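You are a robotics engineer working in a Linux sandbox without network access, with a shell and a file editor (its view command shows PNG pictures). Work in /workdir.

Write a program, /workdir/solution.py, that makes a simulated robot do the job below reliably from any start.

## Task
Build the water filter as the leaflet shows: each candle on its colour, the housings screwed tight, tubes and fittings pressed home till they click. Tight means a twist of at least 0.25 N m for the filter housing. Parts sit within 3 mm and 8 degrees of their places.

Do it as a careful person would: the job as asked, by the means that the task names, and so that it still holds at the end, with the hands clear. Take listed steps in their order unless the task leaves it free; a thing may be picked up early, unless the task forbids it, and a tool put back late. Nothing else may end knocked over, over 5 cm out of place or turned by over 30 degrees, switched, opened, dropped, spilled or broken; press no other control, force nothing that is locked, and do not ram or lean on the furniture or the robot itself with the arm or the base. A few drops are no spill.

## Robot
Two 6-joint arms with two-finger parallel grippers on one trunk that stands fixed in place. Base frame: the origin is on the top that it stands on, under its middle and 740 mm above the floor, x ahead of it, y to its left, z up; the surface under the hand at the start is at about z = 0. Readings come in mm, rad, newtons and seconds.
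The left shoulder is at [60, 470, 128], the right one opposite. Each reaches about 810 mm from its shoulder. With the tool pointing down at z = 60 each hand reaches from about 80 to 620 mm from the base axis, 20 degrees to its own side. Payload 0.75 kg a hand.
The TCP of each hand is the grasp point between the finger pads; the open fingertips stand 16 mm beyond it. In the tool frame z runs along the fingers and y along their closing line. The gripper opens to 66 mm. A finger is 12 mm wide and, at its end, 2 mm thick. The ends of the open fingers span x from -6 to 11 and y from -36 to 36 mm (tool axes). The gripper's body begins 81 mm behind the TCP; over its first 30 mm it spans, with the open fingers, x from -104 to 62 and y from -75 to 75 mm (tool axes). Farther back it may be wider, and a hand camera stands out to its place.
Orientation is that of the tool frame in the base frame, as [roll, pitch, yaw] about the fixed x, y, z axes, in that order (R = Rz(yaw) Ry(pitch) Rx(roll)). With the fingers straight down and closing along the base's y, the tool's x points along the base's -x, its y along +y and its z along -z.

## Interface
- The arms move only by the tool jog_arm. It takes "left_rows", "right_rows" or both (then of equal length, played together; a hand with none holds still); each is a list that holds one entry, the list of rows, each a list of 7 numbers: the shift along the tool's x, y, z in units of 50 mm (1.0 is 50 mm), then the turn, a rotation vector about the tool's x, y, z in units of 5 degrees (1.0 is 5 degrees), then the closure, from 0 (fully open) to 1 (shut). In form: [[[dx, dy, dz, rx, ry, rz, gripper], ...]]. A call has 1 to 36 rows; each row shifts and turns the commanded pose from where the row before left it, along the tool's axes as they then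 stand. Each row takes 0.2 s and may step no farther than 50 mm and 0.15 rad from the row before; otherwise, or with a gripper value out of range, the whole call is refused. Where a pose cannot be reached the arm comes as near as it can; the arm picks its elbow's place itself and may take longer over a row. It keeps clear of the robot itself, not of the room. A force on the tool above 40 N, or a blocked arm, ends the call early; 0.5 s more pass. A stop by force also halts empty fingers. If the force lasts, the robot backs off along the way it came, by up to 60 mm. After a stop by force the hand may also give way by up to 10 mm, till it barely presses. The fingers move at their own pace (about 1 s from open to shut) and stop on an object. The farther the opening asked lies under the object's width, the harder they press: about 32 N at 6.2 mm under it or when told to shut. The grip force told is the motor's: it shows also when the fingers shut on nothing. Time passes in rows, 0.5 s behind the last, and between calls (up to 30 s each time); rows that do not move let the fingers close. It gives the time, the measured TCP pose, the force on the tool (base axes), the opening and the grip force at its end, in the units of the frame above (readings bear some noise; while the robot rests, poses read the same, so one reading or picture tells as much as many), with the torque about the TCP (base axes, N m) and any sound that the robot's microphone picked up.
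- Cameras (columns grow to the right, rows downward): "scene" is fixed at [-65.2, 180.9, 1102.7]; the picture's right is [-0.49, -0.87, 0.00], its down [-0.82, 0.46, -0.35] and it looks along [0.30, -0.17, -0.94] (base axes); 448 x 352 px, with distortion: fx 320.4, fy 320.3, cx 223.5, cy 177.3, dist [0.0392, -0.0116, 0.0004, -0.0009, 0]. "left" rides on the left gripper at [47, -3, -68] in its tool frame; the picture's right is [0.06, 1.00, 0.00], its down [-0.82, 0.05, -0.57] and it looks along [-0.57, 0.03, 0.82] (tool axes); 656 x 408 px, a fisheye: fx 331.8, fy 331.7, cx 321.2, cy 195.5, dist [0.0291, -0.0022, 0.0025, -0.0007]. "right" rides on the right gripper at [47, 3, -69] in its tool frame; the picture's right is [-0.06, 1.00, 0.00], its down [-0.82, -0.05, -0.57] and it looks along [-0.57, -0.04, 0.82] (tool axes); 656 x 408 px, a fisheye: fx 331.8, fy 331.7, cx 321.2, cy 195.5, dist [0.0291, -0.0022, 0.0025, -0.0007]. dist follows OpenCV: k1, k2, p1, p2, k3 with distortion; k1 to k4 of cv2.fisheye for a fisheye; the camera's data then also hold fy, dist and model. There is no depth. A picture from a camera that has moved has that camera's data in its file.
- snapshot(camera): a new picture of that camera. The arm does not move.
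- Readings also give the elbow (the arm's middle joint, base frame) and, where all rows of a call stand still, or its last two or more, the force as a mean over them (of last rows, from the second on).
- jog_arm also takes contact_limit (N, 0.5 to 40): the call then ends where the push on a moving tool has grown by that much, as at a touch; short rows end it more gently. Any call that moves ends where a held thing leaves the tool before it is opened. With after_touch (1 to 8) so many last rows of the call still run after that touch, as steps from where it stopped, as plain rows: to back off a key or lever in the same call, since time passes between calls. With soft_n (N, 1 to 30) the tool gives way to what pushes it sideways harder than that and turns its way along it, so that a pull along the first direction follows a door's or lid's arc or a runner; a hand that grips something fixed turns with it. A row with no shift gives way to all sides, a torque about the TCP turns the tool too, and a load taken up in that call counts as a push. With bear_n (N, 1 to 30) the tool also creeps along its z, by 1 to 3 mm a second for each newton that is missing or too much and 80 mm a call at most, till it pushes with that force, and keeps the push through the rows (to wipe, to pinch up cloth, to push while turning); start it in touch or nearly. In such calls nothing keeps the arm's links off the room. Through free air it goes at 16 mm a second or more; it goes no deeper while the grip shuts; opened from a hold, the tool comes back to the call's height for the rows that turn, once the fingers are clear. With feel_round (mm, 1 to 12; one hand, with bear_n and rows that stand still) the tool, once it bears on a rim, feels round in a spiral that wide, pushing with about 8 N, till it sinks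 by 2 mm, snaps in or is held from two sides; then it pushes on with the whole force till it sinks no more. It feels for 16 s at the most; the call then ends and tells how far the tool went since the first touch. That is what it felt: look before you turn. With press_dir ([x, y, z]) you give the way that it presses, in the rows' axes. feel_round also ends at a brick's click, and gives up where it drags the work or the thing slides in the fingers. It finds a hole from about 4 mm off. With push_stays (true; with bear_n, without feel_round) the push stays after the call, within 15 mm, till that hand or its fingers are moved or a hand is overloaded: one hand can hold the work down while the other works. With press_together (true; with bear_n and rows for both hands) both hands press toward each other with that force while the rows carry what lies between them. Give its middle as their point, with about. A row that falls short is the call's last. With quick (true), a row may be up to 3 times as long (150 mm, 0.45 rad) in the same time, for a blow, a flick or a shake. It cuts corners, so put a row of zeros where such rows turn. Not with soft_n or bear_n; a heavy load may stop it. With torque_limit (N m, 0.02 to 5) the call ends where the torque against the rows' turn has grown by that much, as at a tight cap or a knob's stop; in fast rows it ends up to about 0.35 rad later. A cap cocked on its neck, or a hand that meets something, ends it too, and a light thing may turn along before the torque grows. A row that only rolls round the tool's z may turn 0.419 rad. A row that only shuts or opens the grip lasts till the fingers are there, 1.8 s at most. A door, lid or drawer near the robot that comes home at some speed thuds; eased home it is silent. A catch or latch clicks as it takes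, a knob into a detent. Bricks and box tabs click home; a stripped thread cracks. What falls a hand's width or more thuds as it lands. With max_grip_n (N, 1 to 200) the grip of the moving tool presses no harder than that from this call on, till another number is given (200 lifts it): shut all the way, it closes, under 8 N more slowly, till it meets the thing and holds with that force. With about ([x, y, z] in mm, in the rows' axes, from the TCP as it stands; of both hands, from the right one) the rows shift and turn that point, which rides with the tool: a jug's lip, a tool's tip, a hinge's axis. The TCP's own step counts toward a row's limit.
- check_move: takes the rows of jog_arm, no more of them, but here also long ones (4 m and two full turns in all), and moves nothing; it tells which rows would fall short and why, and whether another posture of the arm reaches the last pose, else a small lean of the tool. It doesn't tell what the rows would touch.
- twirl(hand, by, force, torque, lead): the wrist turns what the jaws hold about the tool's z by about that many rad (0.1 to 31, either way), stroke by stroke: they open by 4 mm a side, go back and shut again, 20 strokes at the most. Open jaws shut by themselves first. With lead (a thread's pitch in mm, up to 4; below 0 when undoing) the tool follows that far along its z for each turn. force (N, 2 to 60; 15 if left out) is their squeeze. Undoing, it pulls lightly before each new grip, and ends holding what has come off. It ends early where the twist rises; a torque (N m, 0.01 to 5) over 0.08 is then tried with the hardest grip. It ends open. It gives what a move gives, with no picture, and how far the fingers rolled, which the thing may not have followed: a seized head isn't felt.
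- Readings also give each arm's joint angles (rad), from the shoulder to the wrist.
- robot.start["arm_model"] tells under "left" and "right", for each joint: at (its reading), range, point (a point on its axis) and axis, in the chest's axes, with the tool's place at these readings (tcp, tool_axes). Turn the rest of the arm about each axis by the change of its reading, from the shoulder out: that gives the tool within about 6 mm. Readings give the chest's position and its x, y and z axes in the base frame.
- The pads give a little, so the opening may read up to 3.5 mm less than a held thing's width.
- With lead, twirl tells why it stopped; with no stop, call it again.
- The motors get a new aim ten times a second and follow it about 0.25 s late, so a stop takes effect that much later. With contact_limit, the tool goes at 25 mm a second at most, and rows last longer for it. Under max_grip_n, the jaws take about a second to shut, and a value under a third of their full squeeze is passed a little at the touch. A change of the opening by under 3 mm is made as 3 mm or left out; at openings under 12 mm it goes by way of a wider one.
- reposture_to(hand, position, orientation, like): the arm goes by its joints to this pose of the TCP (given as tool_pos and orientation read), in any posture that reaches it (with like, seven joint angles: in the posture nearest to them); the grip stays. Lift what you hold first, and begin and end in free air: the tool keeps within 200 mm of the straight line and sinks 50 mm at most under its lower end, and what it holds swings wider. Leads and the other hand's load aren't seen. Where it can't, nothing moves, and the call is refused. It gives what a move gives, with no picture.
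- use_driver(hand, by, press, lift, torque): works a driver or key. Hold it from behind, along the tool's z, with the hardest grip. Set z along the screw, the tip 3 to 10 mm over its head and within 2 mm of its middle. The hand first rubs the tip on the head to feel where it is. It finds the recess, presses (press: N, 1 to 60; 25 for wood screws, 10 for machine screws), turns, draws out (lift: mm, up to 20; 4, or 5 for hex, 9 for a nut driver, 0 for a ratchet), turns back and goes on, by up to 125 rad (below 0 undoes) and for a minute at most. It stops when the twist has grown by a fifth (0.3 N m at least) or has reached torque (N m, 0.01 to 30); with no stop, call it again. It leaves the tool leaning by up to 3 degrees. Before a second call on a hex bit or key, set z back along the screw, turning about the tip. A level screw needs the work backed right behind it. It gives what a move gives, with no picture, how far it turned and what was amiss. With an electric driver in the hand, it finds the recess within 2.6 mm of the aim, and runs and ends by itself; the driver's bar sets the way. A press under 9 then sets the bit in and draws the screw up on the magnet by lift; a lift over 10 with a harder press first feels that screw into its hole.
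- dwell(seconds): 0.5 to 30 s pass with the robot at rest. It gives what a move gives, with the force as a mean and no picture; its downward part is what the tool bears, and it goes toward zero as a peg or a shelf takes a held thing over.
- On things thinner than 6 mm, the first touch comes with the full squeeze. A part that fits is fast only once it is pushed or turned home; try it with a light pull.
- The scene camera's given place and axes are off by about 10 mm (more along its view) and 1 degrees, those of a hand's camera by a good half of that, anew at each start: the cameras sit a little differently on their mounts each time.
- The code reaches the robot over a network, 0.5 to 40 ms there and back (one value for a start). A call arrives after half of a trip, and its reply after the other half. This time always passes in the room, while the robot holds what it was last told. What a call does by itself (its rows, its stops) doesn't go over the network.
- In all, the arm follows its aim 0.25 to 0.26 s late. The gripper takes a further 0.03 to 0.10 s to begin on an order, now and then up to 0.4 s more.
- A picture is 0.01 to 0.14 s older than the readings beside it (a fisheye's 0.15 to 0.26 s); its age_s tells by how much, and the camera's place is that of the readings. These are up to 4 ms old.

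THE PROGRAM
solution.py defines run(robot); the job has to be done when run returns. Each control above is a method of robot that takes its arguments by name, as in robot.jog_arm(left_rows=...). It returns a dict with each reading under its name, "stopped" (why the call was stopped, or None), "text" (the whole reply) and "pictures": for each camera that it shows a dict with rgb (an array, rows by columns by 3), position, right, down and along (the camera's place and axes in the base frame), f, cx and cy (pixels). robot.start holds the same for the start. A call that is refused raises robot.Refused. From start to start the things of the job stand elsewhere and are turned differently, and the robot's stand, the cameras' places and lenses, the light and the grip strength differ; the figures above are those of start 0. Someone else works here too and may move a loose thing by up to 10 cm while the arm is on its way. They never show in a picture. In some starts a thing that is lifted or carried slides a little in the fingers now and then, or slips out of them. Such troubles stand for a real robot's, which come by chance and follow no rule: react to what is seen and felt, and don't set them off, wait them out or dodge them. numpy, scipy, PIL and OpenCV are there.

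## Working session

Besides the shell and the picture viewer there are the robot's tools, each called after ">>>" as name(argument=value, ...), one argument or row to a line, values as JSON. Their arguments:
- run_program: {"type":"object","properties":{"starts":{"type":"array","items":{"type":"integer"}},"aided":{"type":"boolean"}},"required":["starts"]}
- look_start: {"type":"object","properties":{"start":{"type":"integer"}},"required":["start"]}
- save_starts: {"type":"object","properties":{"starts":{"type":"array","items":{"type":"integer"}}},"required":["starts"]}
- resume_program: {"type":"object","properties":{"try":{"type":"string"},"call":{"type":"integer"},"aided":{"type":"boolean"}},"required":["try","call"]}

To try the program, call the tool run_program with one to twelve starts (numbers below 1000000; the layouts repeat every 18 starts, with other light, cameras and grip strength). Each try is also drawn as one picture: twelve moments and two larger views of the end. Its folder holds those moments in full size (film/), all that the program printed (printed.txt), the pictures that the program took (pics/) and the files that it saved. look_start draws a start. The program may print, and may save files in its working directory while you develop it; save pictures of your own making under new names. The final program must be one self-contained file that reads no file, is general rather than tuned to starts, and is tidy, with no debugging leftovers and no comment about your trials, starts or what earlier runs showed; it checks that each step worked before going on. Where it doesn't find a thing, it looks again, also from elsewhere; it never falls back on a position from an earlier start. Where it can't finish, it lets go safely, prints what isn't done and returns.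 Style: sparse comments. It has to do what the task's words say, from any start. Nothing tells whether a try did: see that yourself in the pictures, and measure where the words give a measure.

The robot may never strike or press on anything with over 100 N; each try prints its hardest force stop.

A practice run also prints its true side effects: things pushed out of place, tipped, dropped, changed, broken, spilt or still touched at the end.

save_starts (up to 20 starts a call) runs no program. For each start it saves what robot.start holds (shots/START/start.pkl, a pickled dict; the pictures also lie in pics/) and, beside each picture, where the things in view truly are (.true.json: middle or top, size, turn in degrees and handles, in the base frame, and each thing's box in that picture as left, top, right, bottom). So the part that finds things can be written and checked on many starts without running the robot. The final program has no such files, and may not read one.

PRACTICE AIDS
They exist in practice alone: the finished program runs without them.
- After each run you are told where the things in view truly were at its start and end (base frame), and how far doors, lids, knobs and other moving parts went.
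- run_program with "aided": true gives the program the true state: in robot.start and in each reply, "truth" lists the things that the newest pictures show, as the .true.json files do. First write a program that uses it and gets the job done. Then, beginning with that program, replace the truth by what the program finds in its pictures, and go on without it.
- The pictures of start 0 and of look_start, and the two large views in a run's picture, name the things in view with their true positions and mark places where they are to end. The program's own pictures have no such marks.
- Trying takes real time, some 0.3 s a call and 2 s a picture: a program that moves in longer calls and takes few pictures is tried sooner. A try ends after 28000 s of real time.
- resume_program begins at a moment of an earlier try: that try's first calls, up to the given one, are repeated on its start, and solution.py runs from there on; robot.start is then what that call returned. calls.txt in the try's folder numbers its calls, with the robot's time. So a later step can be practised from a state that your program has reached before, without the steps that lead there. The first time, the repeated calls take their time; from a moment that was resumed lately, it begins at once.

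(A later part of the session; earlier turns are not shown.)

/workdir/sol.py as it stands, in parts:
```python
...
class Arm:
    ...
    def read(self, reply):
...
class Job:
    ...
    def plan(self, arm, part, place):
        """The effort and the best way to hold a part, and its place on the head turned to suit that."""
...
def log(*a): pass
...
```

>>> run_program(
  starts=[37,38,39,40,41,42,43,44,45,46,47,48],
  aided=true,
)

```text
start 37: the program ran to its end; ended at 1366 s after 1086 calls; force stops 1, the hardest at 41 N; side effects: none; picture: runs/028_start37/film.png
truly, at the start (base frame, mm): sealing ring middle [227.0, -451.0, 18.0], turned -86.0 degrees; sediment candle middle [394.0, -105.0, 38.0], turned -78.0 degrees; candle bung middle [177.0, -569.0, 14.0], turned -71.0 degrees; sealing ring middle [315.0, -445.0, 18.0], turned -86.0 degrees; carbon candle middle [457.0, -18.0, 38.0], turned -93.0 degrees; candle bung middle [232.0, -551.0, 14.0], turned -71.0 degrees; sealing ring middle [403.0, -438.0, 18.0], turned -86.0 degrees; mineral candle middle [373.0, -31.0, 38.0], turned -73.0 degrees; candle bung middle [287.0, -532.0, 14.0], turned -71.0 degrees; filter housing middle [425.0, -173.0, 50.0], turned -96.0 degrees; filter housing middle [394.0, -261.0, 50.0], turned -88.0 degrees; filter housing middle [442.0, -354.0, 50.0], turned -91.0 degrees; link tube middle [124.0, 121.0, 32.0], turned -92.0 degrees; link tube middle [174.0, 120.0, 32.0], turned -92.0 degrees; inlet elbow middle [266.0, 100.0, 25.0], turned -92.0 degrees; pressure gauge middle [231.0, 144.0, 26.0], turned -92.0 degrees
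truly, at the end (base frame, mm): sealing ring middle [290.0, -171.0, 32.0], turned -38.0 degrees; sediment candle middle [283.0, -82.0, 82.0], turned -104.0 degrees; candle bung middle [283.0, -82.0, 120.0], turned -120.0 degrees; sealing ring middle [297.0, -261.0, 32.0], turned -53.0 degrees; carbon candle middle [290.0, -171.0, 82.0], turned -89.0 degrees; candle bung middle [289.0, -171.0, 121.0], turned -85.0 degrees; sealing ring middle [284.0, -82.0, 32.0], turned -24.0 degrees; mineral candle middle [296.0, -261.0, 82.0], turned -79.0 degrees; candle bung middle [296.0, -261.0, 120.0], turned -95.0 degrees; filter housing middle [283.0, -81.0, 84.0], turned -71.0 degrees; filter housing middle [296.0, -261.0, 84.0], turned -69.0 degrees; filter housing middle [290.0, -171.0, 84.0], turned -64.0 degrees; link tube middle [226.0, -222.0, 57.0], turned -86.0 degrees; link tube middle [220.0, -132.0, 57.0], turned -86.0 degrees; inlet elbow middle [279.0, -17.0, 51.0], turned -86.0 degrees; pressure gauge middle [214.0, -56.0, 51.0], turned -86.0 degrees

start 38: the program ran to its end; ended at 1074 s after 842 calls; force stops 0; side effects: none; picture: runs/028_start38/film.png
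truly, at the start (base frame, mm): sealing ring middle [286.0, -446.0, 18.0], turned -87.0 degrees; sediment candle middle [396.0, -102.0, 38.0], turned -88.0 degrees; candle bung middle [189.0, -528.0, 14.0], turned -90.0 degrees; sealing ring middle [374.0, -441.0, 18.0], turned -87.0 degrees; carbon candle middle [379.0, 38.0, 38.0], turned -84.0 degrees; candle bung middle [247.0, -528.0, 14.0], turned -90.0 degrees; sealing ring middle [462.0, -437.0, 18.0], turned -87.0 degrees; mineral candle middle [372.0, -43.0, 38.0], turned -68.0 degrees; candle bung middle [305.0, -528.0, 14.0], turned -90.0 degrees; filter housing middle [396.0, -170.0, 50.0], turned -101.0 degrees; filter housing middle [400.0, -270.0, 50.0], turned -81.0 degrees; filter housing middle [397.0, -358.0, 50.0], turned -88.0 degrees; link tube middle [117.0, 96.0, 32.0], turned -97.0 degrees; link tube middle [166.0, 90.0, 32.0], turned -97.0 degrees; inlet elbow middle [257.0, 63.0, 25.0], turned -97.0 degrees; pressure gauge middle [226.0, 109.0, 26.0], turned -97.0 degrees
truly, at the end (base frame, mm): sealing ring middle [291.0, -256.0, 32.0], turned -57.0 degrees; sediment candle middle [283.0, -76.0, 82.0], turned -101.0 degrees; candle bung middle [283.0, -75.0, 120.0], turned -121.0 degrees; sealing ring middle [283.0, -76.0, 32.0], turned -60.0 degrees; carbon candle middle [287.0, -165.0, 82.0], turned -113.0 degrees; candle bung middle [288.0, -165.0, 120.0], turned -104.0 degrees; sealing ring middle [287.0, -166.0, 32.0], turned -42.0 degrees; mineral candle middle [291.0, -255.0, 82.0], turned -80.0 degrees; candle bung middle [291.0, -255.0, 120.0], turned -105.0 degrees; filter housing middle [287.0, -166.0, 84.0], turned -103.0 degrees; filter housing middle [283.0, -76.0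, 84.0], turned -71.0 degrees; filter housing middle [291.0, -255.0, 84.0], turned -61.0 degrees; link tube middle [218.0, -124.0, 57.0], turned -88.0 degrees; link tube middle [222.0, -214.0, 57.0], turned -88.0 degrees; inlet elbow middle [280.0, -11.0, 51.0], turned -85.0 degrees; pressure gauge middle [215.0, -48.0, 51.0], turned -89.0 degrees

start 39: the program ran to its end; ended at 1282 s after 1006 calls; force stops 0; side effects: none; picture: runs/028_start39/film.png
truly, at the start (base frame, mm): sealing ring middle [233.0, -511.0, 18.0], turned -89.0 degrees; sediment candle middle [367.0, -129.0, 38.0], turned -78.0 degrees; candle bung middle [110.0, -595.0, 14.0], turned -88.0 degrees; sealing ring middle [321.0, -510.0, 18.0], turned -89.0 degrees; carbon candle middle [378.0, 0.0, 38.0], turned -85.0 degrees; candle bung middle [168.0, -592.0, 14.0], turned -88.0 degrees; sealing ring middle [409.0, -509.0, 18.0], turned -89.0 degrees; mineral candle middle [440.0, -130.0, 38.0], turned -69.0 degrees; candle bung middle [226.0, -590.0, 14.0], turned -88.0 degrees; filter housing middle [419.0, -222.0, 50.0], turned -108.0 degrees; filter housing middle [411.0, -320.0, 50.0], turned -66.0 degrees; filter housing middle [406.0, -429.0, 50.0], turned -89.0 degrees; link tube middle [161.0, 108.0, 32.0], turned -88.0 degrees; link tube middle [211.0, 110.0, 32.0], turned -88.0 degrees; inlet elbow middle [304.0, 97.0, 25.0], turned -88.0 degrees; pressure gauge middle [267.0, 137.0, 26.0], turned -88.0 degrees
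truly, at the end (base frame, mm): sealing ring middle [276.0, -295.0, 32.0], turned -45.0 degrees; sediment candle middle [274.0, -115.0, 82.0], turned -63.0 degrees; candle bung middle [108.0, -594.0, 14.0], turned -88.0 degrees; sealing ring middle [275.0, -206.0, 32.0], turned -30.0 degrees; carbon candle middle [275.0, -205.0, 82.0], turned -100.0 degrees; candle bung middle [166.0, -592.0, 14.0], turned -88.0 degrees; sealing ring middle [274.0, -115.0, 32.0], turned 0.0 degrees; mineral candle middle [276.0, -295.0, 82.0], turned -74.0 degrees; candle bung middle [273.0, -116.0, 121.0], turned -45.0 degrees; filter housing middle [274.0, -115.0, 84.0], turned -127.0 degrees; filter housing middle [276.0, -295.0, 84.0], turned -67.0 degrees; filter housing middle [275.0, -205.0, 84.0], turned -37.0 degrees; link tube middle [208.0, -252.0, 57.0], turned -90.0 degrees; link tube middle [207.0, -162.0, 57.0], turned -89.0 degrees; inlet elbow middle [273.0, -50.0, 51.0], turned -88.0 degrees; pressure gauge middle [206.0, -86.0, 51.0], turned -90.0 degrees

start 40: the program ran to its end; ended at 1192 s after 903 calls; force stops 1, the hardest at 44 N; side effects: none; picture: runs/028_start40/film.png
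truly, at the start (base frame, mm): sealing ring middle [240.0, -451.0, 18.0], turned -97.0 degrees; sediment candle middle [389.0, -117.0, 38.0], turned -97.0 degrees; candle bung middle [164.0, -557.0, 14.0], turned -94.0 degrees; sealing ring middle [328.0, -461.0, 18.0], turned -97.0 degrees; carbon candle middle [378.0, 23.0, 38.0], turned -95.0 degrees; candle bung middle [222.0, -562.0, 14.0], turned -94.0 degrees; sealing ring middle [415.0, -472.0, 18.0], turned -97.0 degrees; mineral candle middle [423.0, -37.0, 38.0], turned -102.0 degrees; candle bung middle [280.0, -566.0, 14.0], turned -94.0 degrees; filter housing middle [408.0, -197.0, 50.0], turned -85.0 degrees; filter housing middle [405.0, -275.0, 50.0], turned -98.0 degrees; filter housing middle [451.0, -357.0, 50.0], turned -88.0 degrees; link tube middle [231.0, 116.0, 32.0], turned -87.0 degrees; link tube middle [281.0, 119.0, 32.0], turned -87.0 degrees; inlet elbow middle [374.0, 107.0, 25.0], turned -87.0 degrees; pressure gauge middle [336.0, 148.0, 26.0], turned -87.0 degrees
truly, at the end (base frame, mm): sealing ring middle [303.0, -266.0, 32.0], turned -60.0 degrees; sediment candle middle [302.0, -86.0, 82.0], turned -111.0 degrees; candle bung middle [302.0, -86.0, 120.0], turned 172.0 degrees; sealing ring middle [303.0, -176.0, 32.0], turned -58.0 degrees; carbon candle middle [302.0, -176.0, 82.0], turned -96.0 degrees; candle bung middle [302.0, -176.0, 121.0], turned -121.0 degrees; sealing ring middle [303.0, -86.0, 32.0], turned -41.0 degrees; mineral candle middle [302.0, -265.0, 82.0], turned -103.0 degrees; candle bung middle [302.0, -265.0, 121.0], turned -128.0 degrees; filter housing middle [303.0, -176.0, 84.0], turned -74.0 degrees; filter housing middle [303.0, -86.0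, 84.0], turned -85.0 degrees; filter housing middle [302.0, -266.0, 84.0], turned -105.0 degrees; link tube middle [236.0, -131.0, 57.0], turned -90.0 degrees; link tube middle [236.0, -221.0, 57.0], turned -90.0 degrees; inlet elbow middle [302.0, -21.0, 51.0], turned -88.0 degrees; pressure gauge middle [236.0, -56.0, 51.0], turned -92.0 degrees

start 41: the program ran to its end; ended at 1321 s after 991 calls; force stops 0; side effects: none; picture: runs/028_start41/film.png
truly, at the start (base frame, mm): sealing ring middle [293.0, -440.0, 18.0], turned -84.0 degrees; sediment candle middle [453.0, -64.0, 38.0], turned -83.0 degrees; candle bung middle [252.0, -543.0, 14.0], turned -72.0 degrees; sealing ring middle [381.0, -430.0, 18.0], turned -84.0 degrees; carbon candle middle [429.0, 81.0, 38.0], turned -58.0 degrees; candle bung middle [307.0, -525.0, 14.0], turned -72.0 degrees; sealing ring middle [468.0, -420.0, 18.0], turned -84.0 degrees; mineral candle middle [437.0, -1.0, 38.0], turned -68.0 degrees; candle bung middle [362.0, -508.0, 14.0], turned -72.0 degrees; filter housing middle [424.0, -158.0, 50.0], turned -69.0 degrees; filter housing middle [467.0, -248.0, 50.0], turned -95.0 degrees; filter housing middle [458.0, -341.0, 50.0], turned -94.0 degrees; link tube middle [285.0, 169.0, 32.0], turned -87.0 degrees; link tube middle [335.0, 171.0, 32.0], turned -87.0 degrees; inlet elbow middle [429.0, 159.0, 25.0], turned -87.0 degrees; pressure gauge middle [391.0, 199.0, 26.0], turned -87.0 degrees
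truly, at the end (base frame, mm): sealing ring middle [333.0, -242.0, 32.0], turned -53.0 degrees; sediment candle middle [315.0, -63.0, 82.0], turned -79.0 degrees; candle bung middle [315.0, -62.0, 120.0], turned 169.0 degrees; sealing ring middle [315.0, -63.0, 32.0], turned -53.0 degrees; carbon candle middle [324.0, -153.0, 82.0], turned -82.0 degrees; candle bung middle [324.0, -153.0, 120.0], turned -125.0 degrees; sealing ring middle [324.0, -153.0, 32.0], turned -23.0 degrees; mineral candle middle [333.0, -242.0, 82.0], turned -79.0 degrees; candle bung middle [334.0, -242.0, 120.0], turned -101.0 degrees; filter housing middle [324.0, -153.0, 84.0], turned -69.0 degrees; filter housing middle [315.0, -63.0, 84.0], turned -91.0 degrees; filter housing middle [333.0, -242.0, 84.0], turned -66.0 degrees; link tube middle [253.0, -115.0, 57.0], turned -84.0 degrees; link tube middle [263.0, -220.0, 35.0], turned -86.0 degrees; inlet elbow middle [309.0, 2.0, 51.0], turned -85.0 degrees; pressure gauge middle [246.0, -40.0, 51.0], turned -86.0 degrees

start 42: the program ran to its end; ended at 1293 s after 1038 calls; force stops 0; side effects: none; picture: runs/028_start42/film.png
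truly, at the start (base frame, mm): sealing ring middle [277.0, -460.0, 18.0], turned -84.0 degrees; sediment candle middle [381.0, -113.0, 38.0], turned -82.0 degrees; candle bung middle [191.0, -537.0, 14.0], turned -84.0 degrees; sealing ring middle [365.0, -451.0, 18.0], turned -84.0 degrees; carbon candle middle [374.0, 44.0, 38.0], turned -123.0 degrees; candle bung middle [248.0, -531.0, 14.0], turned -84.0 degrees; sealing ring middle [452.0, -443.0, 18.0], turned -84.0 degrees; mineral candle middle [390.0, -42.0, 38.0], turned -73.0 degrees; candle bung middle [306.0, -525.0, 14.0], turned -84.0 degrees; filter housing middle [410.0, -183.0, 50.0], turned -83.0 degrees; filter housing middle [412.0, -263.0, 50.0], turned -90.0 degrees; filter housing middle [417.0, -367.0, 50.0], turned -79.0 degrees; link tube middle [84.0, 80.0, 32.0], turned -91.0 degrees; link tube middle [134.0, 79.0, 32.0], turned -91.0 degrees; inlet elbow middle [227.0, 62.0, 25.0], turned -91.0 degrees; pressure gauge middle [191.0, 104.0, 26.0], turned -91.0 degrees
truly, at the end (base frame, mm): sealing ring middle [309.0, -258.0, 32.0], turned -40.0 degrees; sediment candle middle [295.0, -79.0, 82.0], turned -91.0 degrees; candle bung middle [294.0, -79.0, 120.0], turned 57.0 degrees; sealing ring middle [294.0, -78.0, 32.0], turned -40.0 degrees; carbon candle middle [301.0, -169.0, 82.0], turned -149.0 degrees; candle bung middle [301.0, -169.0, 120.0], turned -75.0 degrees; sealing ring middle [302.0, -168.0, 32.0], turned -19.0 degrees; mineral candle middle [309.0, -258.0, 82.0], turned -84.0 degrees; candle bung middle [309.0, -258.0, 120.0], turned -109.0 degrees; filter housing middle [410.0, -183.0, 50.0], turned -83.0 degrees; filter housing middle [461.0, -334.0,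 28.0], turned -153.0 degrees; filter housing middle [418.0, -368.0, 50.0], turned -84.0 degrees; link tube middle [231.0, -129.0, 57.0], turned -85.0 degrees; link tube middle [239.0, -219.0, 57.0], turned -86.0 degrees; inlet elbow middle [289.0, -14.0, 51.0], turned -84.0 degrees; pressure gauge middle [225.0, -54.0, 51.0], turned -88.0 degrees

start 43: the program ran to its end; ended at 1172 s after 946 calls; force stops 0; side effects: none; picture: runs/028_start43/film.png
truly, at the start (base frame, mm): sealing ring middle [255.0, -472.0, 18.0], turned -94.0 degrees; sediment candle middle [434.0, -120.0, 38.0], turned -97.0 degrees; candle bung middle [235.0, -553.0, 14.0], turned -91.0 degrees; sealing ring middle [343.0, -479.0, 18.0], turned -94.0 degrees; carbon candle middle [416.0, 15.0, 38.0], turned -101.0 degrees; candle bung middle [293.0, -554.0, 14.0], turned -91.0 degrees; sealing ring middle [430.0, -485.0, 18.0], turned -94.0 degrees; mineral candle middle [420.0, -56.0, 38.0], turned -114.0 degrees; candle bung middle [351.0, -555.0, 14.0], turned -91.0 degrees; filter housing middle [431.0, -192.0, 50.0], turned -86.0 degrees; filter housing middle [428.0, -268.0, 50.0], turned -92.0 degrees; filter housing middle [404.0, -389.0, 50.0], turned -119.0 degrees; link tube middle [272.0, 102.0, 32.0], turned -88.0 degrees; link tube middle [322.0, 104.0, 32.0], turned -88.0 degrees; inlet elbow middle [416.0, 91.0, 25.0], turned -88.0 degrees; pressure gauge middle [378.0, 132.0, 26.0], turned -88.0 degrees
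truly, at the end (base frame, mm): sealing ring middle [304.0, -267.0, 32.0], turned -61.0 degrees; sediment candle middle [304.0, -88.0, 82.0], turned -115.0 degrees; candle bung middle [304.0, -87.0, 120.0], turned -2.0 degrees; sealing ring middle [304.0, -178.0, 32.0], turned -47.0 degrees; carbon candle middle [303.0, -178.0, 82.0], turned -116.0 degrees; candle bung middle [304.0, -178.0, 120.0], turned -76.0 degrees; sealing ring middle [303.0, -88.0, 32.0], turned -47.0 degrees; mineral candle middle [304.0, -268.0, 82.0], turned -114.0 degrees; candle bung middle [304.0, -268.0, 120.0], turned -101.0 degrees; filter housing middle [303.0, -178.0, 84.0], turned -77.0 degrees; filter housing middle [303.0, -88.0, 84.0], turned -84.0 degrees; filter housing middle [304.0, -268.0, 84.0], turned -98.0 degrees; link tube middle [236.0, -134.0, 57.0], turned -89.0 degrees; link tube middle [237.0, -224.0, 57.0], turned -90.0 degrees; inlet elbow middle [303.0, -23.0, 51.0], turned -90.0 degrees; pressure gauge middle [236.0, -58.0, 51.0], turned -91.0 degrees

start 44: the program ran to its end; ended at 1191 s after 954 calls; force stops 0; side effects: none; picture: runs/028_start44/film.png
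truly, at the start (base frame, mm): sealing ring middle [220.0, -461.0, 18.0], turned -91.0 degrees; sediment candle middle [408.0, -128.0, 38.0], turned -97.0 degrees; candle bung middle [168.0, -583.0, 14.0], turned -73.0 degrees; sealing ring middle [308.0, -462.0, 18.0], turned -91.0 degrees; carbon candle middle [391.0, 46.0, 38.0], turned -103.0 degrees; candle bung middle [224.0, -566.0, 14.0], turned -73.0 degrees; sealing ring middle [396.0, -464.0, 18.0], turned -91.0 degrees; mineral candle middle [415.0, -71.0, 38.0], turned -92.0 degrees; candle bung middle [279.0, -549.0, 14.0], turned -73.0 degrees; filter housing middle [401.0, -204.0, 50.0], turned -98.0 degrees; filter housing middle [404.0, -311.0, 50.0], turned -83.0 degrees; filter housing middle [404.0, -392.0, 50.0], turned -91.0 degrees; link tube middle [121.0, 56.0, 32.0], turned -71.0 degrees; link tube middle [168.0, 72.0, 32.0], turned -71.0 degrees; inlet elbow middle [261.0, 87.0, 25.0], turned -71.0 degrees; pressure gauge middle [214.0, 115.0, 26.0], turned -71.0 degrees
truly, at the end (base frame, mm): sealing ring middle [304.0, -283.0, 32.0], turned -46.0 degrees; sediment candle middle [308.0, -103.0, 82.0], turned -109.0 degrees; candle bung middle [309.0, -102.0, 120.0], turned -151.0 degrees; sealing ring middle [306.0, -193.0, 32.0], turned -46.0 degrees; carbon candle middle [306.0, -193.0, 82.0], turned -130.0 degrees; candle bung middle [305.0, -193.0, 121.0], turned -78.0 degrees; sealing ring middle [309.0, -102.0, 32.0], turned -63.0 degrees; mineral candle middle [304.0, -282.0, 82.0], turned -109.0 degrees; candle bung middle [303.0, -282.0, 120.0], turned -103.0 degrees; filter housing middle [309.0, -103.0, 84.0], turned -74.0 degrees; filter housing middle [304.0,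 -283.0, 84.0], turned -69.0 degrees; filter housing middle [306.0, -193.0, 84.0], turned -101.0 degrees; link tube middle [238.0, -236.0, 57.0], turned -92.0 degrees; link tube middle [241.0, -146.0, 57.0], turned -92.0 degrees; inlet elbow middle [311.0, -38.0, 51.0], turned -92.0 degrees; pressure gauge middle [243.0, -71.0, 51.0], turned -93.0 degrees

start 45: the program ran to its end; ended at 1151 s after 892 calls; force stops 0; side effects: none; picture: runs/028_start45/film.png
truly, at the start (base frame, mm): sealing ring middle [198.0, -441.0, 18.0], turned -88.0 degrees; sediment candle middle [456.0, -116.0, 38.0], turned -92.0 degrees; candle bung middle [269.0, -547.0, 14.0], turned -81.0 degrees; sealing ring middle [286.0, -439.0, 18.0], turned -88.0 degrees; carbon candle middle [423.0, 31.0, 38.0], turned -100.0 degrees; candle bung middle [326.0, -538.0, 14.0], turned -81.0 degrees; sealing ring middle [374.0, -436.0, 18.0], turned -88.0 degrees; mineral candle middle [391.0, -33.0, 38.0], turned -78.0 degrees; candle bung middle [384.0, -529.0, 14.0], turned -81.0 degrees; filter housing middle [470.0, -181.0, 50.0], turned -85.0 degrees; filter housing middle [423.0, -264.0, 50.0], turned -84.0 degrees; filter housing middle [454.0, -375.0, 50.0], turned -86.0 degrees; link tube middle [214.0, 156.0, 32.0], turned -97.0 degrees; link tube middle [263.0, 149.0, 32.0], turned -97.0 degrees; inlet elbow middle [353.0, 121.0, 25.0], turned -97.0 degrees; pressure gauge middle [323.0, 167.0, 26.0], turned -97.0 degrees
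truly, at the end (base frame, mm): sealing ring middle [323.0, -249.0, 32.0], turned -73.0 degrees; sediment candle middle [312.0, -69.0, 82.0], turned -118.0 degrees; candle bung middle [311.0, -70.0, 121.0], turned 10.0 degrees; sealing ring middle [318.0, -159.0, 32.0], turned -40.0 degrees; carbon candle middle [317.0, -159.0, 82.0], turned -100.0 degrees; candle bung middle [317.0, -159.0, 120.0], turned -77.0 degrees; sealing ring middle [312.0, -69.0, 32.0], turned -26.0 degrees; mineral candle middle [323.0, -249.0, 82.0], turned -108.0 degrees; candle bung middle [322.0, -249.0, 120.0], turned -117.0 degrees; filter housing middle [323.0, -249.0, 84.0], turned -89.0 degrees; filter housing middle [317.0, -159.0, 84.0], turned 155.0 degrees; filter housing middle [312.0, -69.0, 84.0], turned -39.0 degrees; link tube middle [248.0, -119.0, 57.0], turned -86.0 degrees; link tube middle [253.0, -208.0, 57.0], turned -87.0 degrees; inlet elbow middle [308.0, -4.0, 51.0], turned -87.0 degrees; pressure gauge middle [243.0, -43.0, 51.0], turned -86.0 degrees

start 46: the program ran to its end; ended at 1472 s after 1119 calls; force stops 0; side effects: none; picture: runs/028_start46/film.png
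truly, at the start (base frame, mm): sealing ring middle [273.0, -441.0, 18.0], turned -93.0 degrees; sediment candle middle [376.0, -103.0, 38.0], turned -91.0 degrees; candle bung middle [176.0, -562.0, 14.0], turned -88.0 degrees; sealing ring middle [361.0, -446.0, 18.0], turned -93.0 degrees; carbon candle middle [384.0, -26.0, 38.0], turned -68.0 degrees; candle bung middle [234.0, -560.0, 14.0], turned -88.0 degrees; sealing ring middle [449.0, -451.0, 18.0], turned -93.0 degrees; mineral candle middle [449.0, -76.0, 38.0], turned -82.0 degrees; candle bung middle [292.0, -558.0, 14.0], turned -88.0 degrees; filter housing middle [403.0, -174.0, 50.0], turned -74.0 degrees; filter housing middle [415.0, -267.0, 50.0], turned -91.0 degrees; filter housing middle [424.0, -349.0, 50.0], turned -82.0 degrees; link tube middle [294.0, 125.0, 32.0], turned -75.0 degrees; link tube middle [342.0, 138.0, 32.0], turned -75.0 degrees; inlet elbow middle [437.0, 146.0, 25.0], turned -75.0 degrees; pressure gauge middle [391.0, 177.0, 26.0], turned -75.0 degrees
truly, at the end (base frame, mm): sealing ring middle [308.0, -256.0, 32.0], turned -54.0 degrees; sediment candle middle [292.0, -76.0, 82.0], turned -120.0 degrees; candle bung middle [293.0, -76.0, 120.0], turned 177.0 degrees; sealing ring middle [300.0, -166.0, 32.0], turned -60.0 degrees; carbon candle middle [300.0, -166.0, 82.0], turned -80.0 degrees; candle bung middle [300.0, -166.0, 120.0], turned -102.0 degrees; sealing ring middle [293.0, -77.0, 32.0], turned -37.0 degrees; mineral candle middle [308.0, -255.0, 82.0], turned -78.0 degrees; candle bung middle [308.0, -256.0, 120.0], turned -128.0 degrees; filter housing middle [300.0, -166.0, 84.0], turned -58.0 degrees; filter housing middle [293.0, -76.0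, 84.0], turned -108.0 degrees; filter housing middle [308.0, -256.0, 84.0], turned -46.0 degrees; link tube middle [230.0, -127.0, 57.0], turned -85.0 degrees; link tube middle [312.0, 149.0, 26.0], turned -158.0 degrees; inlet elbow middle [287.0, -12.0, 51.0], turned -83.0 degrees; pressure gauge middle [223.0, -52.0, 51.0], turned -84.0 degrees

start 47: the program ran to its end; ended at 1166 s after 902 calls; force stops 0; side effects: none; picture: runs/028_start47/film.png
truly, at the start (base frame, mm): sealing ring middle [240.0, -486.0, 18.0], turned -89.0 degrees; sediment candle middle [408.0, -134.0, 38.0], turned -90.0 degrees; candle bung middle [245.0, -592.0, 14.0], turned -73.0 degrees; sealing ring middle [328.0, -484.0, 18.0], turned -89.0 degrees; carbon candle middle [451.0, 17.0, 38.0], turned -80.0 degrees; candle bung middle [301.0, -575.0, 14.0], turned -73.0 degrees; sealing ring middle [416.0, -482.0, 18.0], turned -89.0 degrees; mineral candle middle [418.0, -57.0, 38.0], turned -98.0 degrees; candle bung middle [356.0, -559.0, 14.0], turned -73.0 degrees; filter housing middle [418.0, -217.0, 50.0], turned -81.0 degrees; filter housing middle [419.0, -302.0, 50.0], turned -75.0 degrees; filter housing middle [395.0, -400.0, 50.0], turned -87.0 degrees; link tube middle [230.0, 117.0, 32.0], turned -87.0 degrees; link tube middle [280.0, 120.0, 32.0], turned -87.0 degrees; inlet elbow middle [373.0, 109.0, 25.0], turned -87.0 degrees; pressure gauge middle [335.0, 149.0, 26.0], turned -87.0 degrees
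truly, at the end (base frame, mm): sealing ring middle [297.0, -289.0, 32.0], turned -47.0 degrees; sediment candle middle [294.0, -109.0, 82.0], turned -90.0 degrees; candle bung middle [293.0, -109.0, 120.0], turned -148.0 degrees; sealing ring middle [295.0, -199.0, 32.0], turned -28.0 degrees; carbon candle middle [296.0, -199.0, 82.0], turned -93.0 degrees; candle bung middle [296.0, -199.0, 121.0], turned -88.0 degrees; sealing ring middle [294.0, -109.0, 32.0], turned -14.0 degrees; mineral candle middle [297.0, -289.0, 82.0], turned -114.0 degrees; candle bung middle [297.0, -289.0, 120.0], turned -104.0 degrees; filter housing middle [294.0, -109.0, 84.0], turned -70.0 degrees; filter housing middle [297.0, -289.0, 84.0], turned -65.0 degrees; filter housing middle [295.0, -199.0, 84.0], turned -60.0 degrees; link tube middle [228.0, -156.0, 57.0], turned -89.0 degrees; link tube middle [229.0, -246.0, 57.0], turned -90.0 degrees; inlet elbow middle [293.0, -44.0, 51.0], turned -90.0 degrees; pressure gauge middle [226.0, -80.0, 51.0], turned -91.0 degrees

start 48: the program ran to its end; ended at 1178 s after 920 calls; force stops 0; side effects: none; picture: runs/028_start48/film.png
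truly, at the start (base frame, mm): sealing ring middle [236.0, -454.0, 18.0], turned -87.0 degrees; sediment candle middle [405.0, -103.0, 38.0], turned -87.0 degrees; candle bung middle [260.0, -570.0, 14.0], turned -89.0 degrees; sealing ring middle [324.0, -450.0, 18.0], turned -87.0 degrees; carbon candle middle [404.0, 56.0, 38.0], turned -97.0 degrees; candle bung middle [318.0, -569.0, 14.0], turned -89.0 degrees; sealing ring middle [412.0, -446.0, 18.0], turned -87.0 degrees; mineral candle middle [408.0, -22.0, 38.0], turned -83.0 degrees; candle bung middle [376.0, -568.0, 14.0], turned -89.0 degrees; filter housing middle [413.0, -180.0, 50.0], turned -92.0 degrees; filter housing middle [398.0, -275.0, 50.0], turned -87.0 degrees; filter housing middle [407.0, -361.0, 50.0], turned -87.0 degrees; link tube middle [124.0, 68.0, 32.0], turned -80.0 degrees; link tube middle [173.0, 77.0, 32.0], turned -80.0 degrees; inlet elbow middle [268.0, 77.0, 25.0], turned -80.0 degrees; pressure gauge middle [225.0, 112.0, 26.0], turned -80.0 degrees
truly, at the end (base frame, mm): sealing ring middle [313.0, -259.0, 32.0], turned -63.0 degrees; sediment candle middle [305.0, -80.0, 82.0], turned -103.0 degrees; candle bung middle [305.0, -80.0, 120.0], turned 168.0 degrees; sealing ring middle [310.0, -170.0, 32.0], turned -43.0 degrees; carbon candle middle [309.0, -170.0, 82.0], turned -141.0 degrees; candle bung middle [308.0, -169.0, 120.0], turned -159.0 degrees; sealing ring middle [306.0, -79.0, 32.0], turned -17.0 degrees; mineral candle middle [312.0, -259.0, 82.0], turned -97.0 degrees; candle bung middle [313.0, -259.0, 120.0], turned -133.0 degrees; filter housing middle [309.0, -169.0, 84.0], turned -93.0 degrees; filter housing middle [306.0, -80.0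, 84.0], turned -72.0 degrees; filter housing middle [313.0, -259.0, 84.0], turned -68.0 degrees; link tube middle [244.0, -218.0, 57.0], turned -87.0 degrees; link tube middle [241.0, -128.0, 57.0], turned -87.0 degrees; inlet elbow middle [303.0, -15.0, 51.0], turned -88.0 degrees; pressure gauge middle [238.0, -52.0, 51.0], turned -89.0 degrees
```

```bash
cd /workdir && cat > rs.py <<'E'
import sys,glob,re
for d in sorted(glob.glob('runs/%s*'%sys.argv[1]),key=lambda d:int(d.split('start')[1])):
    L=open(d+'/log.txt').read(); out=[]
    for sec in L.split('===== ')[1:]:
        name=re.match(r'[a-z ]+',sec)[0].strip(); n=re.search(r'\d+',sec)[0]
        tr=re.findall(r'TROUBLE (\d+) (.*)',sec); fl='FAILED' in sec
        x={k:sec.count(' '+k+' ') for k in ('over','felt','nudge','AFTER')}
        bits=[]
        if x['over']>1: bits.append('over%d'%x['over'])
        if x['AFTER']>1: bits.append('go%d'%x['AFTER'])
        bits+=['%s:%s'%(a,b.replace('the ','').replace(name,'')[:22]) for a,b in tr]
        if 'left the tool' in sec: bits.append('DROP')
        if fl: bits.append('**FAILED**')
        if 'Traceback' in sec: bits.append('TRACEBACK')
        if bits: out.append('%s@%s[%s]'%(name.split()[-1],n,' '.join(bits)))
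    print(d.split('start')[1],' '.join(out))
E
python3 rs.py 028
```

```text
37 ring@61[go2 118:hand does not get to  135:hand does not get to  **FAILED**] ring@142[go4] ring@219[go2] bung@449[over2 go2] housing@744[774:no  is found]
38 
39 ring@61[go2] ring@111[go2] ring@156[go2] slide@309[339:no bung is found] slide@339[369:no bung is found] slide@369[399:no bung is found **FAILED**] bung@438[444: cannot be reached 451: cannot be reached 458: cannot be reached 464: cannot be reached **FAILED**] bung@465[468: cannot be reached 471: cannot be reached 475: cannot be reached 479: cannot be reached **FAILED**] housing@480[486: is not where it was] knob@943[go2]
40 ring@95[go3]
41 ring@96[go2] tube@643[over4 692: has missed its socket 714: has missed its socket 787:no  is found **FAILED**]
42 ring@88[go2] ring@135[go2] housing@410[423:right arm met somethin 469:no  is found 500:no  is found 530:no  is found DROP **FAILED**] housing@531[576:no  is found 607:no  is found 637:no  is found 667:no  is found **FAILED**] housing@668[713:no  is found 743:no  is found 773:no  is found 803:no  is found **FAILED**]
43 ring@61[go3] ring@125[go3] ring@183[go2]
44 ring@97[go2] ring@150[go2] knob@886[over3]
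45 ring@61[go3]
46 ring@61[74:right arm met somethin 123:no  is found 153:no  is found 183:no  is found DROP **FAILED**] ring@184[go2] ring@231[go3] housing@521[over2 553: does not get down to ] tube@812[832:right arm met somethin 879:no  is found 899:no  is found 918:no  is found DROP **FAILED**]
47 ring@61[go3] bung@296[over2]
48 knob@830[over2 go2 856: is not in fingers]
```

```bash
cd /workdir && export OMP_NUM_THREADS=1 && python3 idx.py && cat ent.py && python3 ent.py '028*' spout && python3 ent.py '028*' knob
```

```text
5170
import sys,re,glob
import numpy as np
def nums(s): return [float(x) for x in re.findall(r'-?\d+\.?\d*',s)]
for f in sorted(glob.glob(f'runs/{sys.argv[1]}*/log.txt')):
    on=False; out=''
    for l in open(f):
        if l.startswith('====='):
            on=re.search(sys.argv[2],l) and 'drop' not in l and 'fetch' not in l
            if on: out+='\n%s %s:'%(f.split('/')[1][9:],l[6:].split()[0][:5])
        elif on:
            w=l.split()[0] if l.split() else ''
            if w=='over': v=nums(l); out+=' |o(%.1f %.1f)'%(v[1],v[2])
            elif w in('in','borne','felt','down'): v=nums(l); out+=' %s%.0f/%.0fN'%(w[0],v[2],v[8])+('(%.0f,%.0f)'%(v[0],v[1]) if np.hypot(v[0],v[1])>3 else '')
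            elif w=='press' and 'snap' in l: v=nums(l); out+=' S%.0f'%v[9]
            elif w=='TROUBLE': out+=' TR'
    print(out,end='')

37 spout: |o(-0.3 -0.7) i16/2N i12/3N d5/2N d4/5N S15
38 spout: |o(0.0 0.5) i15/2N i12/3N d7/2N d6/14N S25
39 spout: |o(-0.2 -0.5) i16/3N i11/3N d6/-1N d5/11N S20
40 spout: |o(0.6 0.1) i17/3N i11/4N d7/4N d5/15N S16 S21
41 spout: |o(0.1 -0.5) i16/4N i11/4N d5/4N d4/8N S15 S20
42 spout: |o(-0.3 -0.1) i17/2N i11/2N d5/1N d3/3N S20
43 spout: |o(0.3 -0.5) i15/4N i12/2N d6/1N d5/12N S19
44 spout: |o(-0.5 -0.5) i16/4N i12/3N d6/6N d5/17N S20
45 spout: |o(0.0 0.3) i17/3N i10/2N d5/3N d4/7N S12 S19
46 spout: |o(0.0 -0.1) i16/3N i12/2N d4/3N d4/6N S14 S20
47 spout: |o(-0.2 -0.3) i16/3N i11/2N d6/3N d5/13N S13 S14 S20
48 spout: |o(0.0 0.4) i16/1N i12/2N d5/5N d4/10N S14 S19
37 knob: |o(-0.4 0.1) i6/4N d2/6N S19
38 knob: |o(0.2 -0.3) i7/3N i2/2N S14
39 knob: |o(0.4 -0.2) i7/5N i4/1N
40 knob: |o(-0.1 -0.3) i9/9N i8/22N f-2/2N(4,-1) S19
41 knob: |o(-0.1 0.0) i7/4N i3/5N S22
42 knob: |o(-0.2 -0.1) i11/15N f1/3N S23
43 knob: |o(-0.4 0.2) i6/4N d2/7N S14
44 knob: |o(0.1 0.1) i10/13N f9/6N(8,-7) |o(0.2 -0.2) i9/12N f8/3N(3,-2) |o(1.8 0.4) i7/4N i4/6N S28
45 knob: |o(-0.1 -0.6) i9/6N i5/4N d2/6N S17
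46 knob: |o(0.2 -0.6) i12/20N f2/2N S24
47 knob: |o(0.5 0.2) i8/4N i3/3N S11
48 knob: |o(0.1 -0.3) i9/10N i7/22N f1/1N(-1,-7) TR |o(-0.1 0.1) i11/18N f4/-1N d4/18N
```

```bash
cd /workdir && export OMP_NUM_THREADS=1 && python3 ent.py '028*' 'tube|gauge|elbow' ; echo; cat lg.py; python3 lg.py 028 knob 'plan|seen|AFTER' 100
```

```text
37 tube: |o(0.0 0.2) i16/4N i11/5N d4/4N S13
37 tube: |o(-0.0 -0.4) i20/4N f0/3N S3 S11 S16
37 gauge: |o(0.6 0.1) i18/3N f2/2N S22
37 elbow: |o(-1.9 0.2) i17/4N f2/2N S20
38 tube: |o(-0.1 -0.2) i16/4N i11/4N d4/3N d2/4N S11 S14
38 tube: |o(-0.5 0.3) i16/3N i11/2N d5/4N d2/4N S11 S18
38 gauge: |o(0.6 -0.0) i15/3N i11/3N d4/4N d2/3N S17
38 elbow: |o(-0.5 0.1) i16/4N i11/1N d8/1N(0,-4) S21
39 tube: |o(-1.4 -0.1) i17/3N i11/4N d4/4N d1/2N S14
39 tube: |o(0.9 0.6) i16/4N i12/4N d4/4N d3/3N S10 S18
39 gauge: |o(1.1 -1.2) i20/0N f1/2N S25
39 elbow: |o(-0.3 0.4) i16/3N i10/4N d4/-2N S20
40 tube: |o(-0.6 1.8) i16/4N i12/4N d4/5N d1/6N S8 S11 S19
40 tube: |o(0.2 0.4) i16/5N i11/5N d3/2N S11 S15
40 gauge: |o(0.3 -0.0) i19/1N f1/5N S22
40 elbow: |o(0.3 0.4) i18/5N f3/5N S24
41 tube: |o(2.2 -3.6) i22/24N(7,-0) f4/-1N(-14,2) |o(1.5 1.4) i14/2N d8/4N d1/3N TR |o(0.0 -0.3) i14/0N d9/5N d2/3N TR |o(0.1 0.4) i17/4N i11/4N d4/4N d1/4N TR
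41 tube: |o(-0.2 1.6) i14/4N d3/-0N S8 S14
41 gauge: |o(1.3 1.8) i17/3N f1/10N S18
41 elbow: |o(-1.1 -2.1) i15/2N i12/1N d7/-1N d3/6N S20
42 tube: |o(-0.5 -1.1) i16/4N i11/4N d4/3N S13 S15
42 tube: |o(0.5 -0.0) i19/7N(2,3) f1/2N S15
42 gauge: |o(-0.9 0.6) i19/8N(-5,-2) f3/0N S18
42 elbow: |o(-0.2 0.5) i16/2N i9/3N d4/-2N d1/2N S19
43 tube: |o(0.0 -0.2) i16/5N i10/4N d3/3N S6 S16
43 tube: |o(1.0 -0.3) i16/3N i12/3N d6/4N d1/4N S8 S12 S19
43 gauge: |o(-0.1 0.5) i17/3N i9/3N d2/3N S14
43 elbow: |o(-0.4 0.2) i19/2N f3/13N d4/12N S26
44 tube: |o(-0.4 -0.4) i19/9N f1/0N S7 S12 S18
44 tube: |o(0.6 0.1) i16/5N i11/4N d2/-1N S8 S18
44 gauge: |o(0.4 -0.0) i15/4N i10/1N d4/3N d2/4N S24
44 elbow: |o(0.6 0.0) i18/10N f2/-1N S18
45 tube: |o(-1.7 -1.6) i17/4N i11/4N d6/4N d2/5N S11 S12
45 tube: |o(-0.1 0.6) i19/4N(1,4) f5/-1N(-2,2) d2/1N S13 S16
45 gauge: |o(0.2 -0.4) i16/4N i11/3N d4/2N S20
45 elbow: |o(0.0 0.4) i17/4N i9/4N d4/2N d3/0N S23
46 tube: TR TR TR TR
46 tube: |o(0.2 0.6) i19/8N f3/-1N(-1,-4) S23
46 gauge: |o(0.2 0.6) i19/3N f1/10N S18
46 elbow: |o(-0.2 -0.0) i19/4N f2/9N S17
47 tube: |o(0.1 0.4) i17/6N i11/3N d5/4N d1/5N S10 S20
47 tube: |o(0.8 -0.8) i20/4N(4,5) f0/2N S3 S12 S18
47 gauge: |o(1.0 -0.1) i18/4N f2/12N S18
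47 elbow: |o(0.5 0.5) i15/3N i9/2N d5/-1N d3/10N S19
48 tube: |o(0.1 -0.6) i16/4N i11/4N d6/-0N d1/7N S8 S14 S18
48 tube: |o(-0.9 -1.4) i17/3N i10/3N d4/4N S13 S18
48 gauge: |o(0.3 -0.0) i16/4N i10/3N d4/4N d2/3N S17
48 elbow: |o(-0.3 -1.5) i19/4N(-3,-3) f2/-0N S25
import sys,re,glob
run,sort,pat=sys.argv[1:4]
for f in sorted(glob.glob(f'runs/{run}*/log.txt')):
    on=False
    for l in open(f):
        if l.startswith('====='):
            on=re.search(sort,l)
            if on: print('=',f.split('/')[1][9:],l[6:].strip())
        elif on and re.search(pat,l):
            l=re.sub(r'(\d\.\d)\d+',r'\1',l); l=re.sub(r' +',' ',l).replace('[ ','[').replace(' ]',']').replace('.0,',',').replace('.0]',']').replace('TRUE ','T').replace('jog_arm ','').replace('the ','')
            print(l.rstrip()[:int(sys.argv[4]) if len(sys.argv)>4 else 150])
= 37 knob 1048 1312.7
 plan ('right', 72, 150, -25, 0, (3.7, 0), 1, 3.5)
 seen [-0.5 0.3 6.0 0.0 0.1 0.1]
 AFTER snap 1080
= 38 knob 809 1025.1
 plan ('right', 72, 150, -25, 0, (3.7, 0), 0.9, 3.5)
 seen [-0.5 0.2 2.2 -0.0 0.2 0.2]
 AFTER snap 836
= 39 knob 943 1202.0
 plan ('right', -72, 60, 35, 0, (3.7, 0), 29, 9.5)
 seen [1.1 -0.4 3.5 -0.1 0.2 0.1]
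 seen [1.2 -0.7 1.5 -0.1 0.1 0.2]
 AFTER knob 981 [-0.3 0.4 1.9 2.5 1.3 0] 47 92
 AFTER snap 1000
= 40 knob 864 1140.7
 plan ('right', 0, 15, 0, 0, (3.7, 0), 0, 1.8)
 seen [3.9 -1.0 -1.9 0.5 0.3 -0.2]
 AFTER snap 897
= 41 knob 953 1264.9
 plan ('right', 108, 150, -25, 0, (3.7, 0), 2.1, 1.9)
 seen [0.2 0.2 3.3 -0.0 0.0 -0]
 AFTER snap 985
= 42 knob 994 1239.0
 plan ('right', 36, 15, 0, 0, (3.7, 0), 0.6, 1.1)
 seen [1.5 1.4 0.7 0.7 -0.4 -0.4]
 AFTER snap 1032
= 43 knob 910 1120.0
 plan ('right', 108, 165, -15, 0, (3.7, 0), 1.9, 3.0)
 seen [-0.5 0.6 6.1 0.7 0.4 0]
 AFTER snap 940
= 44 knob 886 1095.4
 plan ('right', 0, 15, 0, 0, (3.7, 0), 0, 2.0)
 seen [8.6 -6.7 9.3 0.0 -0.3 0]
 seen [2.4 -1.1 7.7 0.5 0.3 -1]
 seen [3.5 -0.0 3.2 0.0 -1.0 -0.2]
 AFTER snap 948
= 45 knob 849 1103.1
 plan ('right', 0, 15, 0, 0, (3.7, 0), 0.3, 1.9)
 seen [2.2 0.2 4.6 0. -0.4 -0.1]
 AFTER snap 886
= 46 knob 1081 1416.6
 plan ('right', 72, 150, -25, 0, (3.7, 0), 1, 1.7)
 seen [-0.0 0.0 2.4 -0.1 -0.3 -0]
 AFTER snap 1113
= 47 knob 869 1115.9
 plan ('right', 72, 150, -25, 0, (3.7, 0), 1.3, 3.5)
 seen [-0.3 0.1 3.2 0.0 0.1 -0.1]
 AFTER snap 896
= 48 knob 830 1056.0
 plan ('right', 0, 30, 15, 0, (3.7, 0), 0, 0.5)
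 not seen 863 [252.9 -296.4]
 plan ('right', 36, 30, 15, 0, (3.7, 0), 0.1, 0.5)
 seen [-0.7 -0.7 4.7 -0.2 -0.1 -0.1]
 seen [-0.2 -0.6 4.6 0.6 -0.0 -0.2]
 AFTER knob 901 [1.2 0.0 0.5 -0.1 -1.9 -1.4] 51 92
 AFTER snap 914
```

```bash
cd /workdir && export OMP_NUM_THREADS=1 && cat > bias.py <<'E'
import sys,re,glob
import numpy as np
def nums(s): return [float(x) for x in re.findall(r'-?\d+\.?\d*',s)]
for sort in sys.argv[2].split(','):
  print(sort); R=[]
  for f in sorted(glob.glob(f'runs/{sys.argv[1]}*/log.txt')):
    for sec in open(f).read().split('===== ')[1:]:
        if not re.match(r'[a-z ]*'+sort,sec): continue
        felt=0; plan=None
        for l in sec.split('\n'):
            w=l.split()[0] if l.split() else ''
            if w=='plan': plan=(l.split("'")[1][0],*nums(l)[:4])
            if w=='over': felt=0
            if w=='felt': felt=1
            if w=='hand': hand=nums(l)
            if w=='head': head=nums(l); h1=hand
            if w=='seen' and plan:
                v=nums(l); a=np.radians(plan[1]); x=v[0]*np.cos(a)+v[1]*np.sin(a); y=-v[0]*np.sin(a)+v[1]*np.cos(a)
                R.append((plan,f.split('/')[1][9:],int(h1[0]),'F'*felt,round(x,1),round(y,1),round(v[2]),'hand %d/%d head %d/%d'%(*h1[-2:],*head[-2:])))
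  for r in sorted(R): print(' ',r[0][0],*map(int,r[0][1:]),'|',*r[1:])
E
python3 bias.py 028 knob,gauge,elbow,tube
```

```text
knob
  r -72 60 35 0 | 39 960  0.8 1.0 4 hand 23/62 head 135/237
  r -72 60 35 0 | 39 960  1.1 1.0 2 hand 23/62 head 135/237
  r 0 15 0 0 | 40 880 F 3.9 -1.1 -2 hand 36/58 head 98/152
  r 0 15 0 0 | 44 905 F 8.6 -6.7 9 hand 49/58 head 70/119
  r 0 15 0 0 | 44 920 F 2.5 -1.2 8 hand 48/58 head 71/116
  r 0 15 0 0 | 44 929  3.5 -0.0 3 hand 47/60 head 72/115
  r 0 15 0 0 | 45 869  2.2 0.3 5 hand 45/57 head 74/117
  r 36 15 0 0 | 42 1014 F 2.0 0.3 1 hand 32/56 head 49/93
  r 36 30 15 0 | 48 879 F -1.0 -0.2 5 hand 51/62 head 73/129
  r 36 30 15 0 | 48 879 F -0.6 -0.4 5 hand 51/62 head 73/129
  r 72 150 -25 0 | 37 1064  0.1 0.6 6 hand 42/57 head 87/89
  r 72 150 -25 0 | 38 825  0.1 0.6 2 hand 41/55 head 88/95
  r 72 150 -25 0 | 46 1100 F -0.0 0.1 2 hand 45/57 head 89/91
  r 72 150 -25 0 | 47 885  -0.0 0.4 3 hand 45/56 head 77/90
  r 108 150 -25 0 | 41 972  0.1 -0.3 3 hand 55/56 head 86/89
  r 108 165 -15 0 | 43 926  0.8 0.3 6 hand 45/55 head 74/77
gauge
  l -60 300 20 0 | 37 946 F 0.2 -0.9 2 hand 86/88 head 211/250
  l -60 300 20 0 | 38 706  0.1 -0.4 11 hand 82/84 head 282/328
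  l -60 300 20 0 | 39 838 F 1.1 0.0 1 hand 89/89 head 247/308
  l -60 300 20 0 | 40 760 F 0.4 -0.8 2 hand 85/87 head 238/287
  l -60 300 20 0 | 41 841 F 0.8 0.2 1 hand 89/89 head 208/269
  l -60 300 20 0 | 42 900 F -0.7 -1.7 3 hand 88/88 head 49/102
  l -60 300 20 0 | 43 802  -0.1 -0.2 9 hand 83/85 head 268/318
  l -60 300 20 0 | 44 777  -0.3 -0.1 10 hand 88/88 head 271/342
  l -60 300 20 0 | 45 746  0.2 -0.2 11 hand 88/88 head 284/355
  l -60 300 20 0 | 46 977 F -0.3 -0.7 2 hand 87/88 head 253/333
  l -60 300 20 0 | 47 756 F 0.6 0.1 2 hand 86/87 head 216/240
  l -60 300 20 0 | 48 730  -0.2 -0.5 10 hand 85/87 head 272/334
elbow
  l -90 270 10 0 | 37 1007 F 0.9 0.3 2 hand 66/85 head 117/139
  l -90 270 10 0 | 38 767  5.2 -0.1 10 hand 70/87 head 101/127
  l -90 270 10 0 | 41 909  0.6 -0.2 13 hand 67/81 head 119/151
  l -90 270 10 0 | 42 953  1.2 -0.8 9 hand 65/89 head 105/120
  l -90 270 10 0 | 48 789 F 0.4 -0.2 3 hand 77/86 head 141/191
  l -90 270 20 0 | 39 906  0.6 0.2 10 hand 72/86 head 136/168
  l -90 270 20 0 | 40 822 F 0.7 -0.8 3 hand 67/85 head 87/112
  l -90 270 20 0 | 43 867 F 0.4 -1.3 4 hand 75/83 head 157/206
  l -90 270 20 0 | 44 848 F 0.7 -0.8 3 hand 73/84 head 145/196
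  l -90 270 20 0 | 45 808  0.4 -0.0 10 hand 74/79 head 168/212
  l -90 270 20 0 | 46 1042 F 0.4 -0.5 2 hand 78/86 head 162/206
  l -90 270 20 0 | 47 825  0.6 -0.6 10 hand 64/87 head 107/145
tube
  l -90 270 20 10 | 41 806  0.5 0.3 15 hand 130/140 head 139/160
  r 90 90 0 -10 | 48 650  -2.0 -0.9 12 hand 103/121 head 159/185
  r 90 90 10 -10 | 44 738  -0.2 0.8 10 hand 82/123 head 110/120
  r 90 90 10 -10 | 48 691  -0.0 -0.9 10 hand 102/136 head 129/149
  r 90 90 10 0 | 42 824  -0.5 0.1 11 hand 98/125 head 71/100
  r 90 90 10 10 | 42 864 F 1.7 0.0 1 hand 112/132 head 41/50
  r 90 90 20 -20 | 46 939 F 0.9 0.2 2 hand 87/144 head 108/124
  r 90 90 20 -10 | 37 883  1.0 0.2 11 hand 87/110 head 102/114
  r 90 90 20 -10 | 38 637  0.8 0.4 11 hand 125/136 head 144/180
  r 90 90 20 -10 | 38 671  1.0 -0.1 12 hand 103/133 head 154/168
  r 90 90 20 -10 | 39 762  1.7 0.2 10 hand 115/136 head 139/171
  r 90 90 20 -10 | 39 799  0.6 -0.1 11 hand 116/136 head 134/153
  r 90 90 20 -10 | 40 691  -0.3 0.2 12 hand 126/152 head 145/165
  r 90 90 20 -10 | 40 730  0.9 0.2 11 hand 118/143 head 141/163
  r 90 90 20 -10 | 43 729  1.6 0.6 9 hand 92/107 head 123/155
  r 90 90 20 -10 | 43 764  1.7 0.5 11 hand 93/105 head 102/118
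  r 90 90 20 -10 | 45 710 F 2.6 1.9 4 hand 100/110 head 105/122
  r 90 90 20 -10 | 47 682  1.9 0.4 11 hand 118/139 head 147/166
  r 90 90 30 -20 | 41 659 F 1.7 14.1 4 hand 77/134 head 144/166
  r 90 90 30 -20 | 41 675  -8.2 3.0 -7 hand 34/114 head 132/153
  r 90 90 30 -20 | 41 675  -2.1 -0.4 14 hand 34/114 head 132/153
  r 90 90 30 -20 | 41 698  -7.6 5.7 -7 hand 26/110 head 129/153
  r 90 90 30 -20 | 41 698  -0.6 2.2 13 hand 26/110 head 129/153
  r 90 90 30 -20 | 41 720  -5.8 2.4 -4 hand 25/114 head 123/140
  r 90 90 30 -20 | 41 720  -0.4 0.1 10 hand 25/114 head 123/140
  r 90 90 30 -10 | 45 671  1.4 0.4 11 hand 86/103 head 100/128
```

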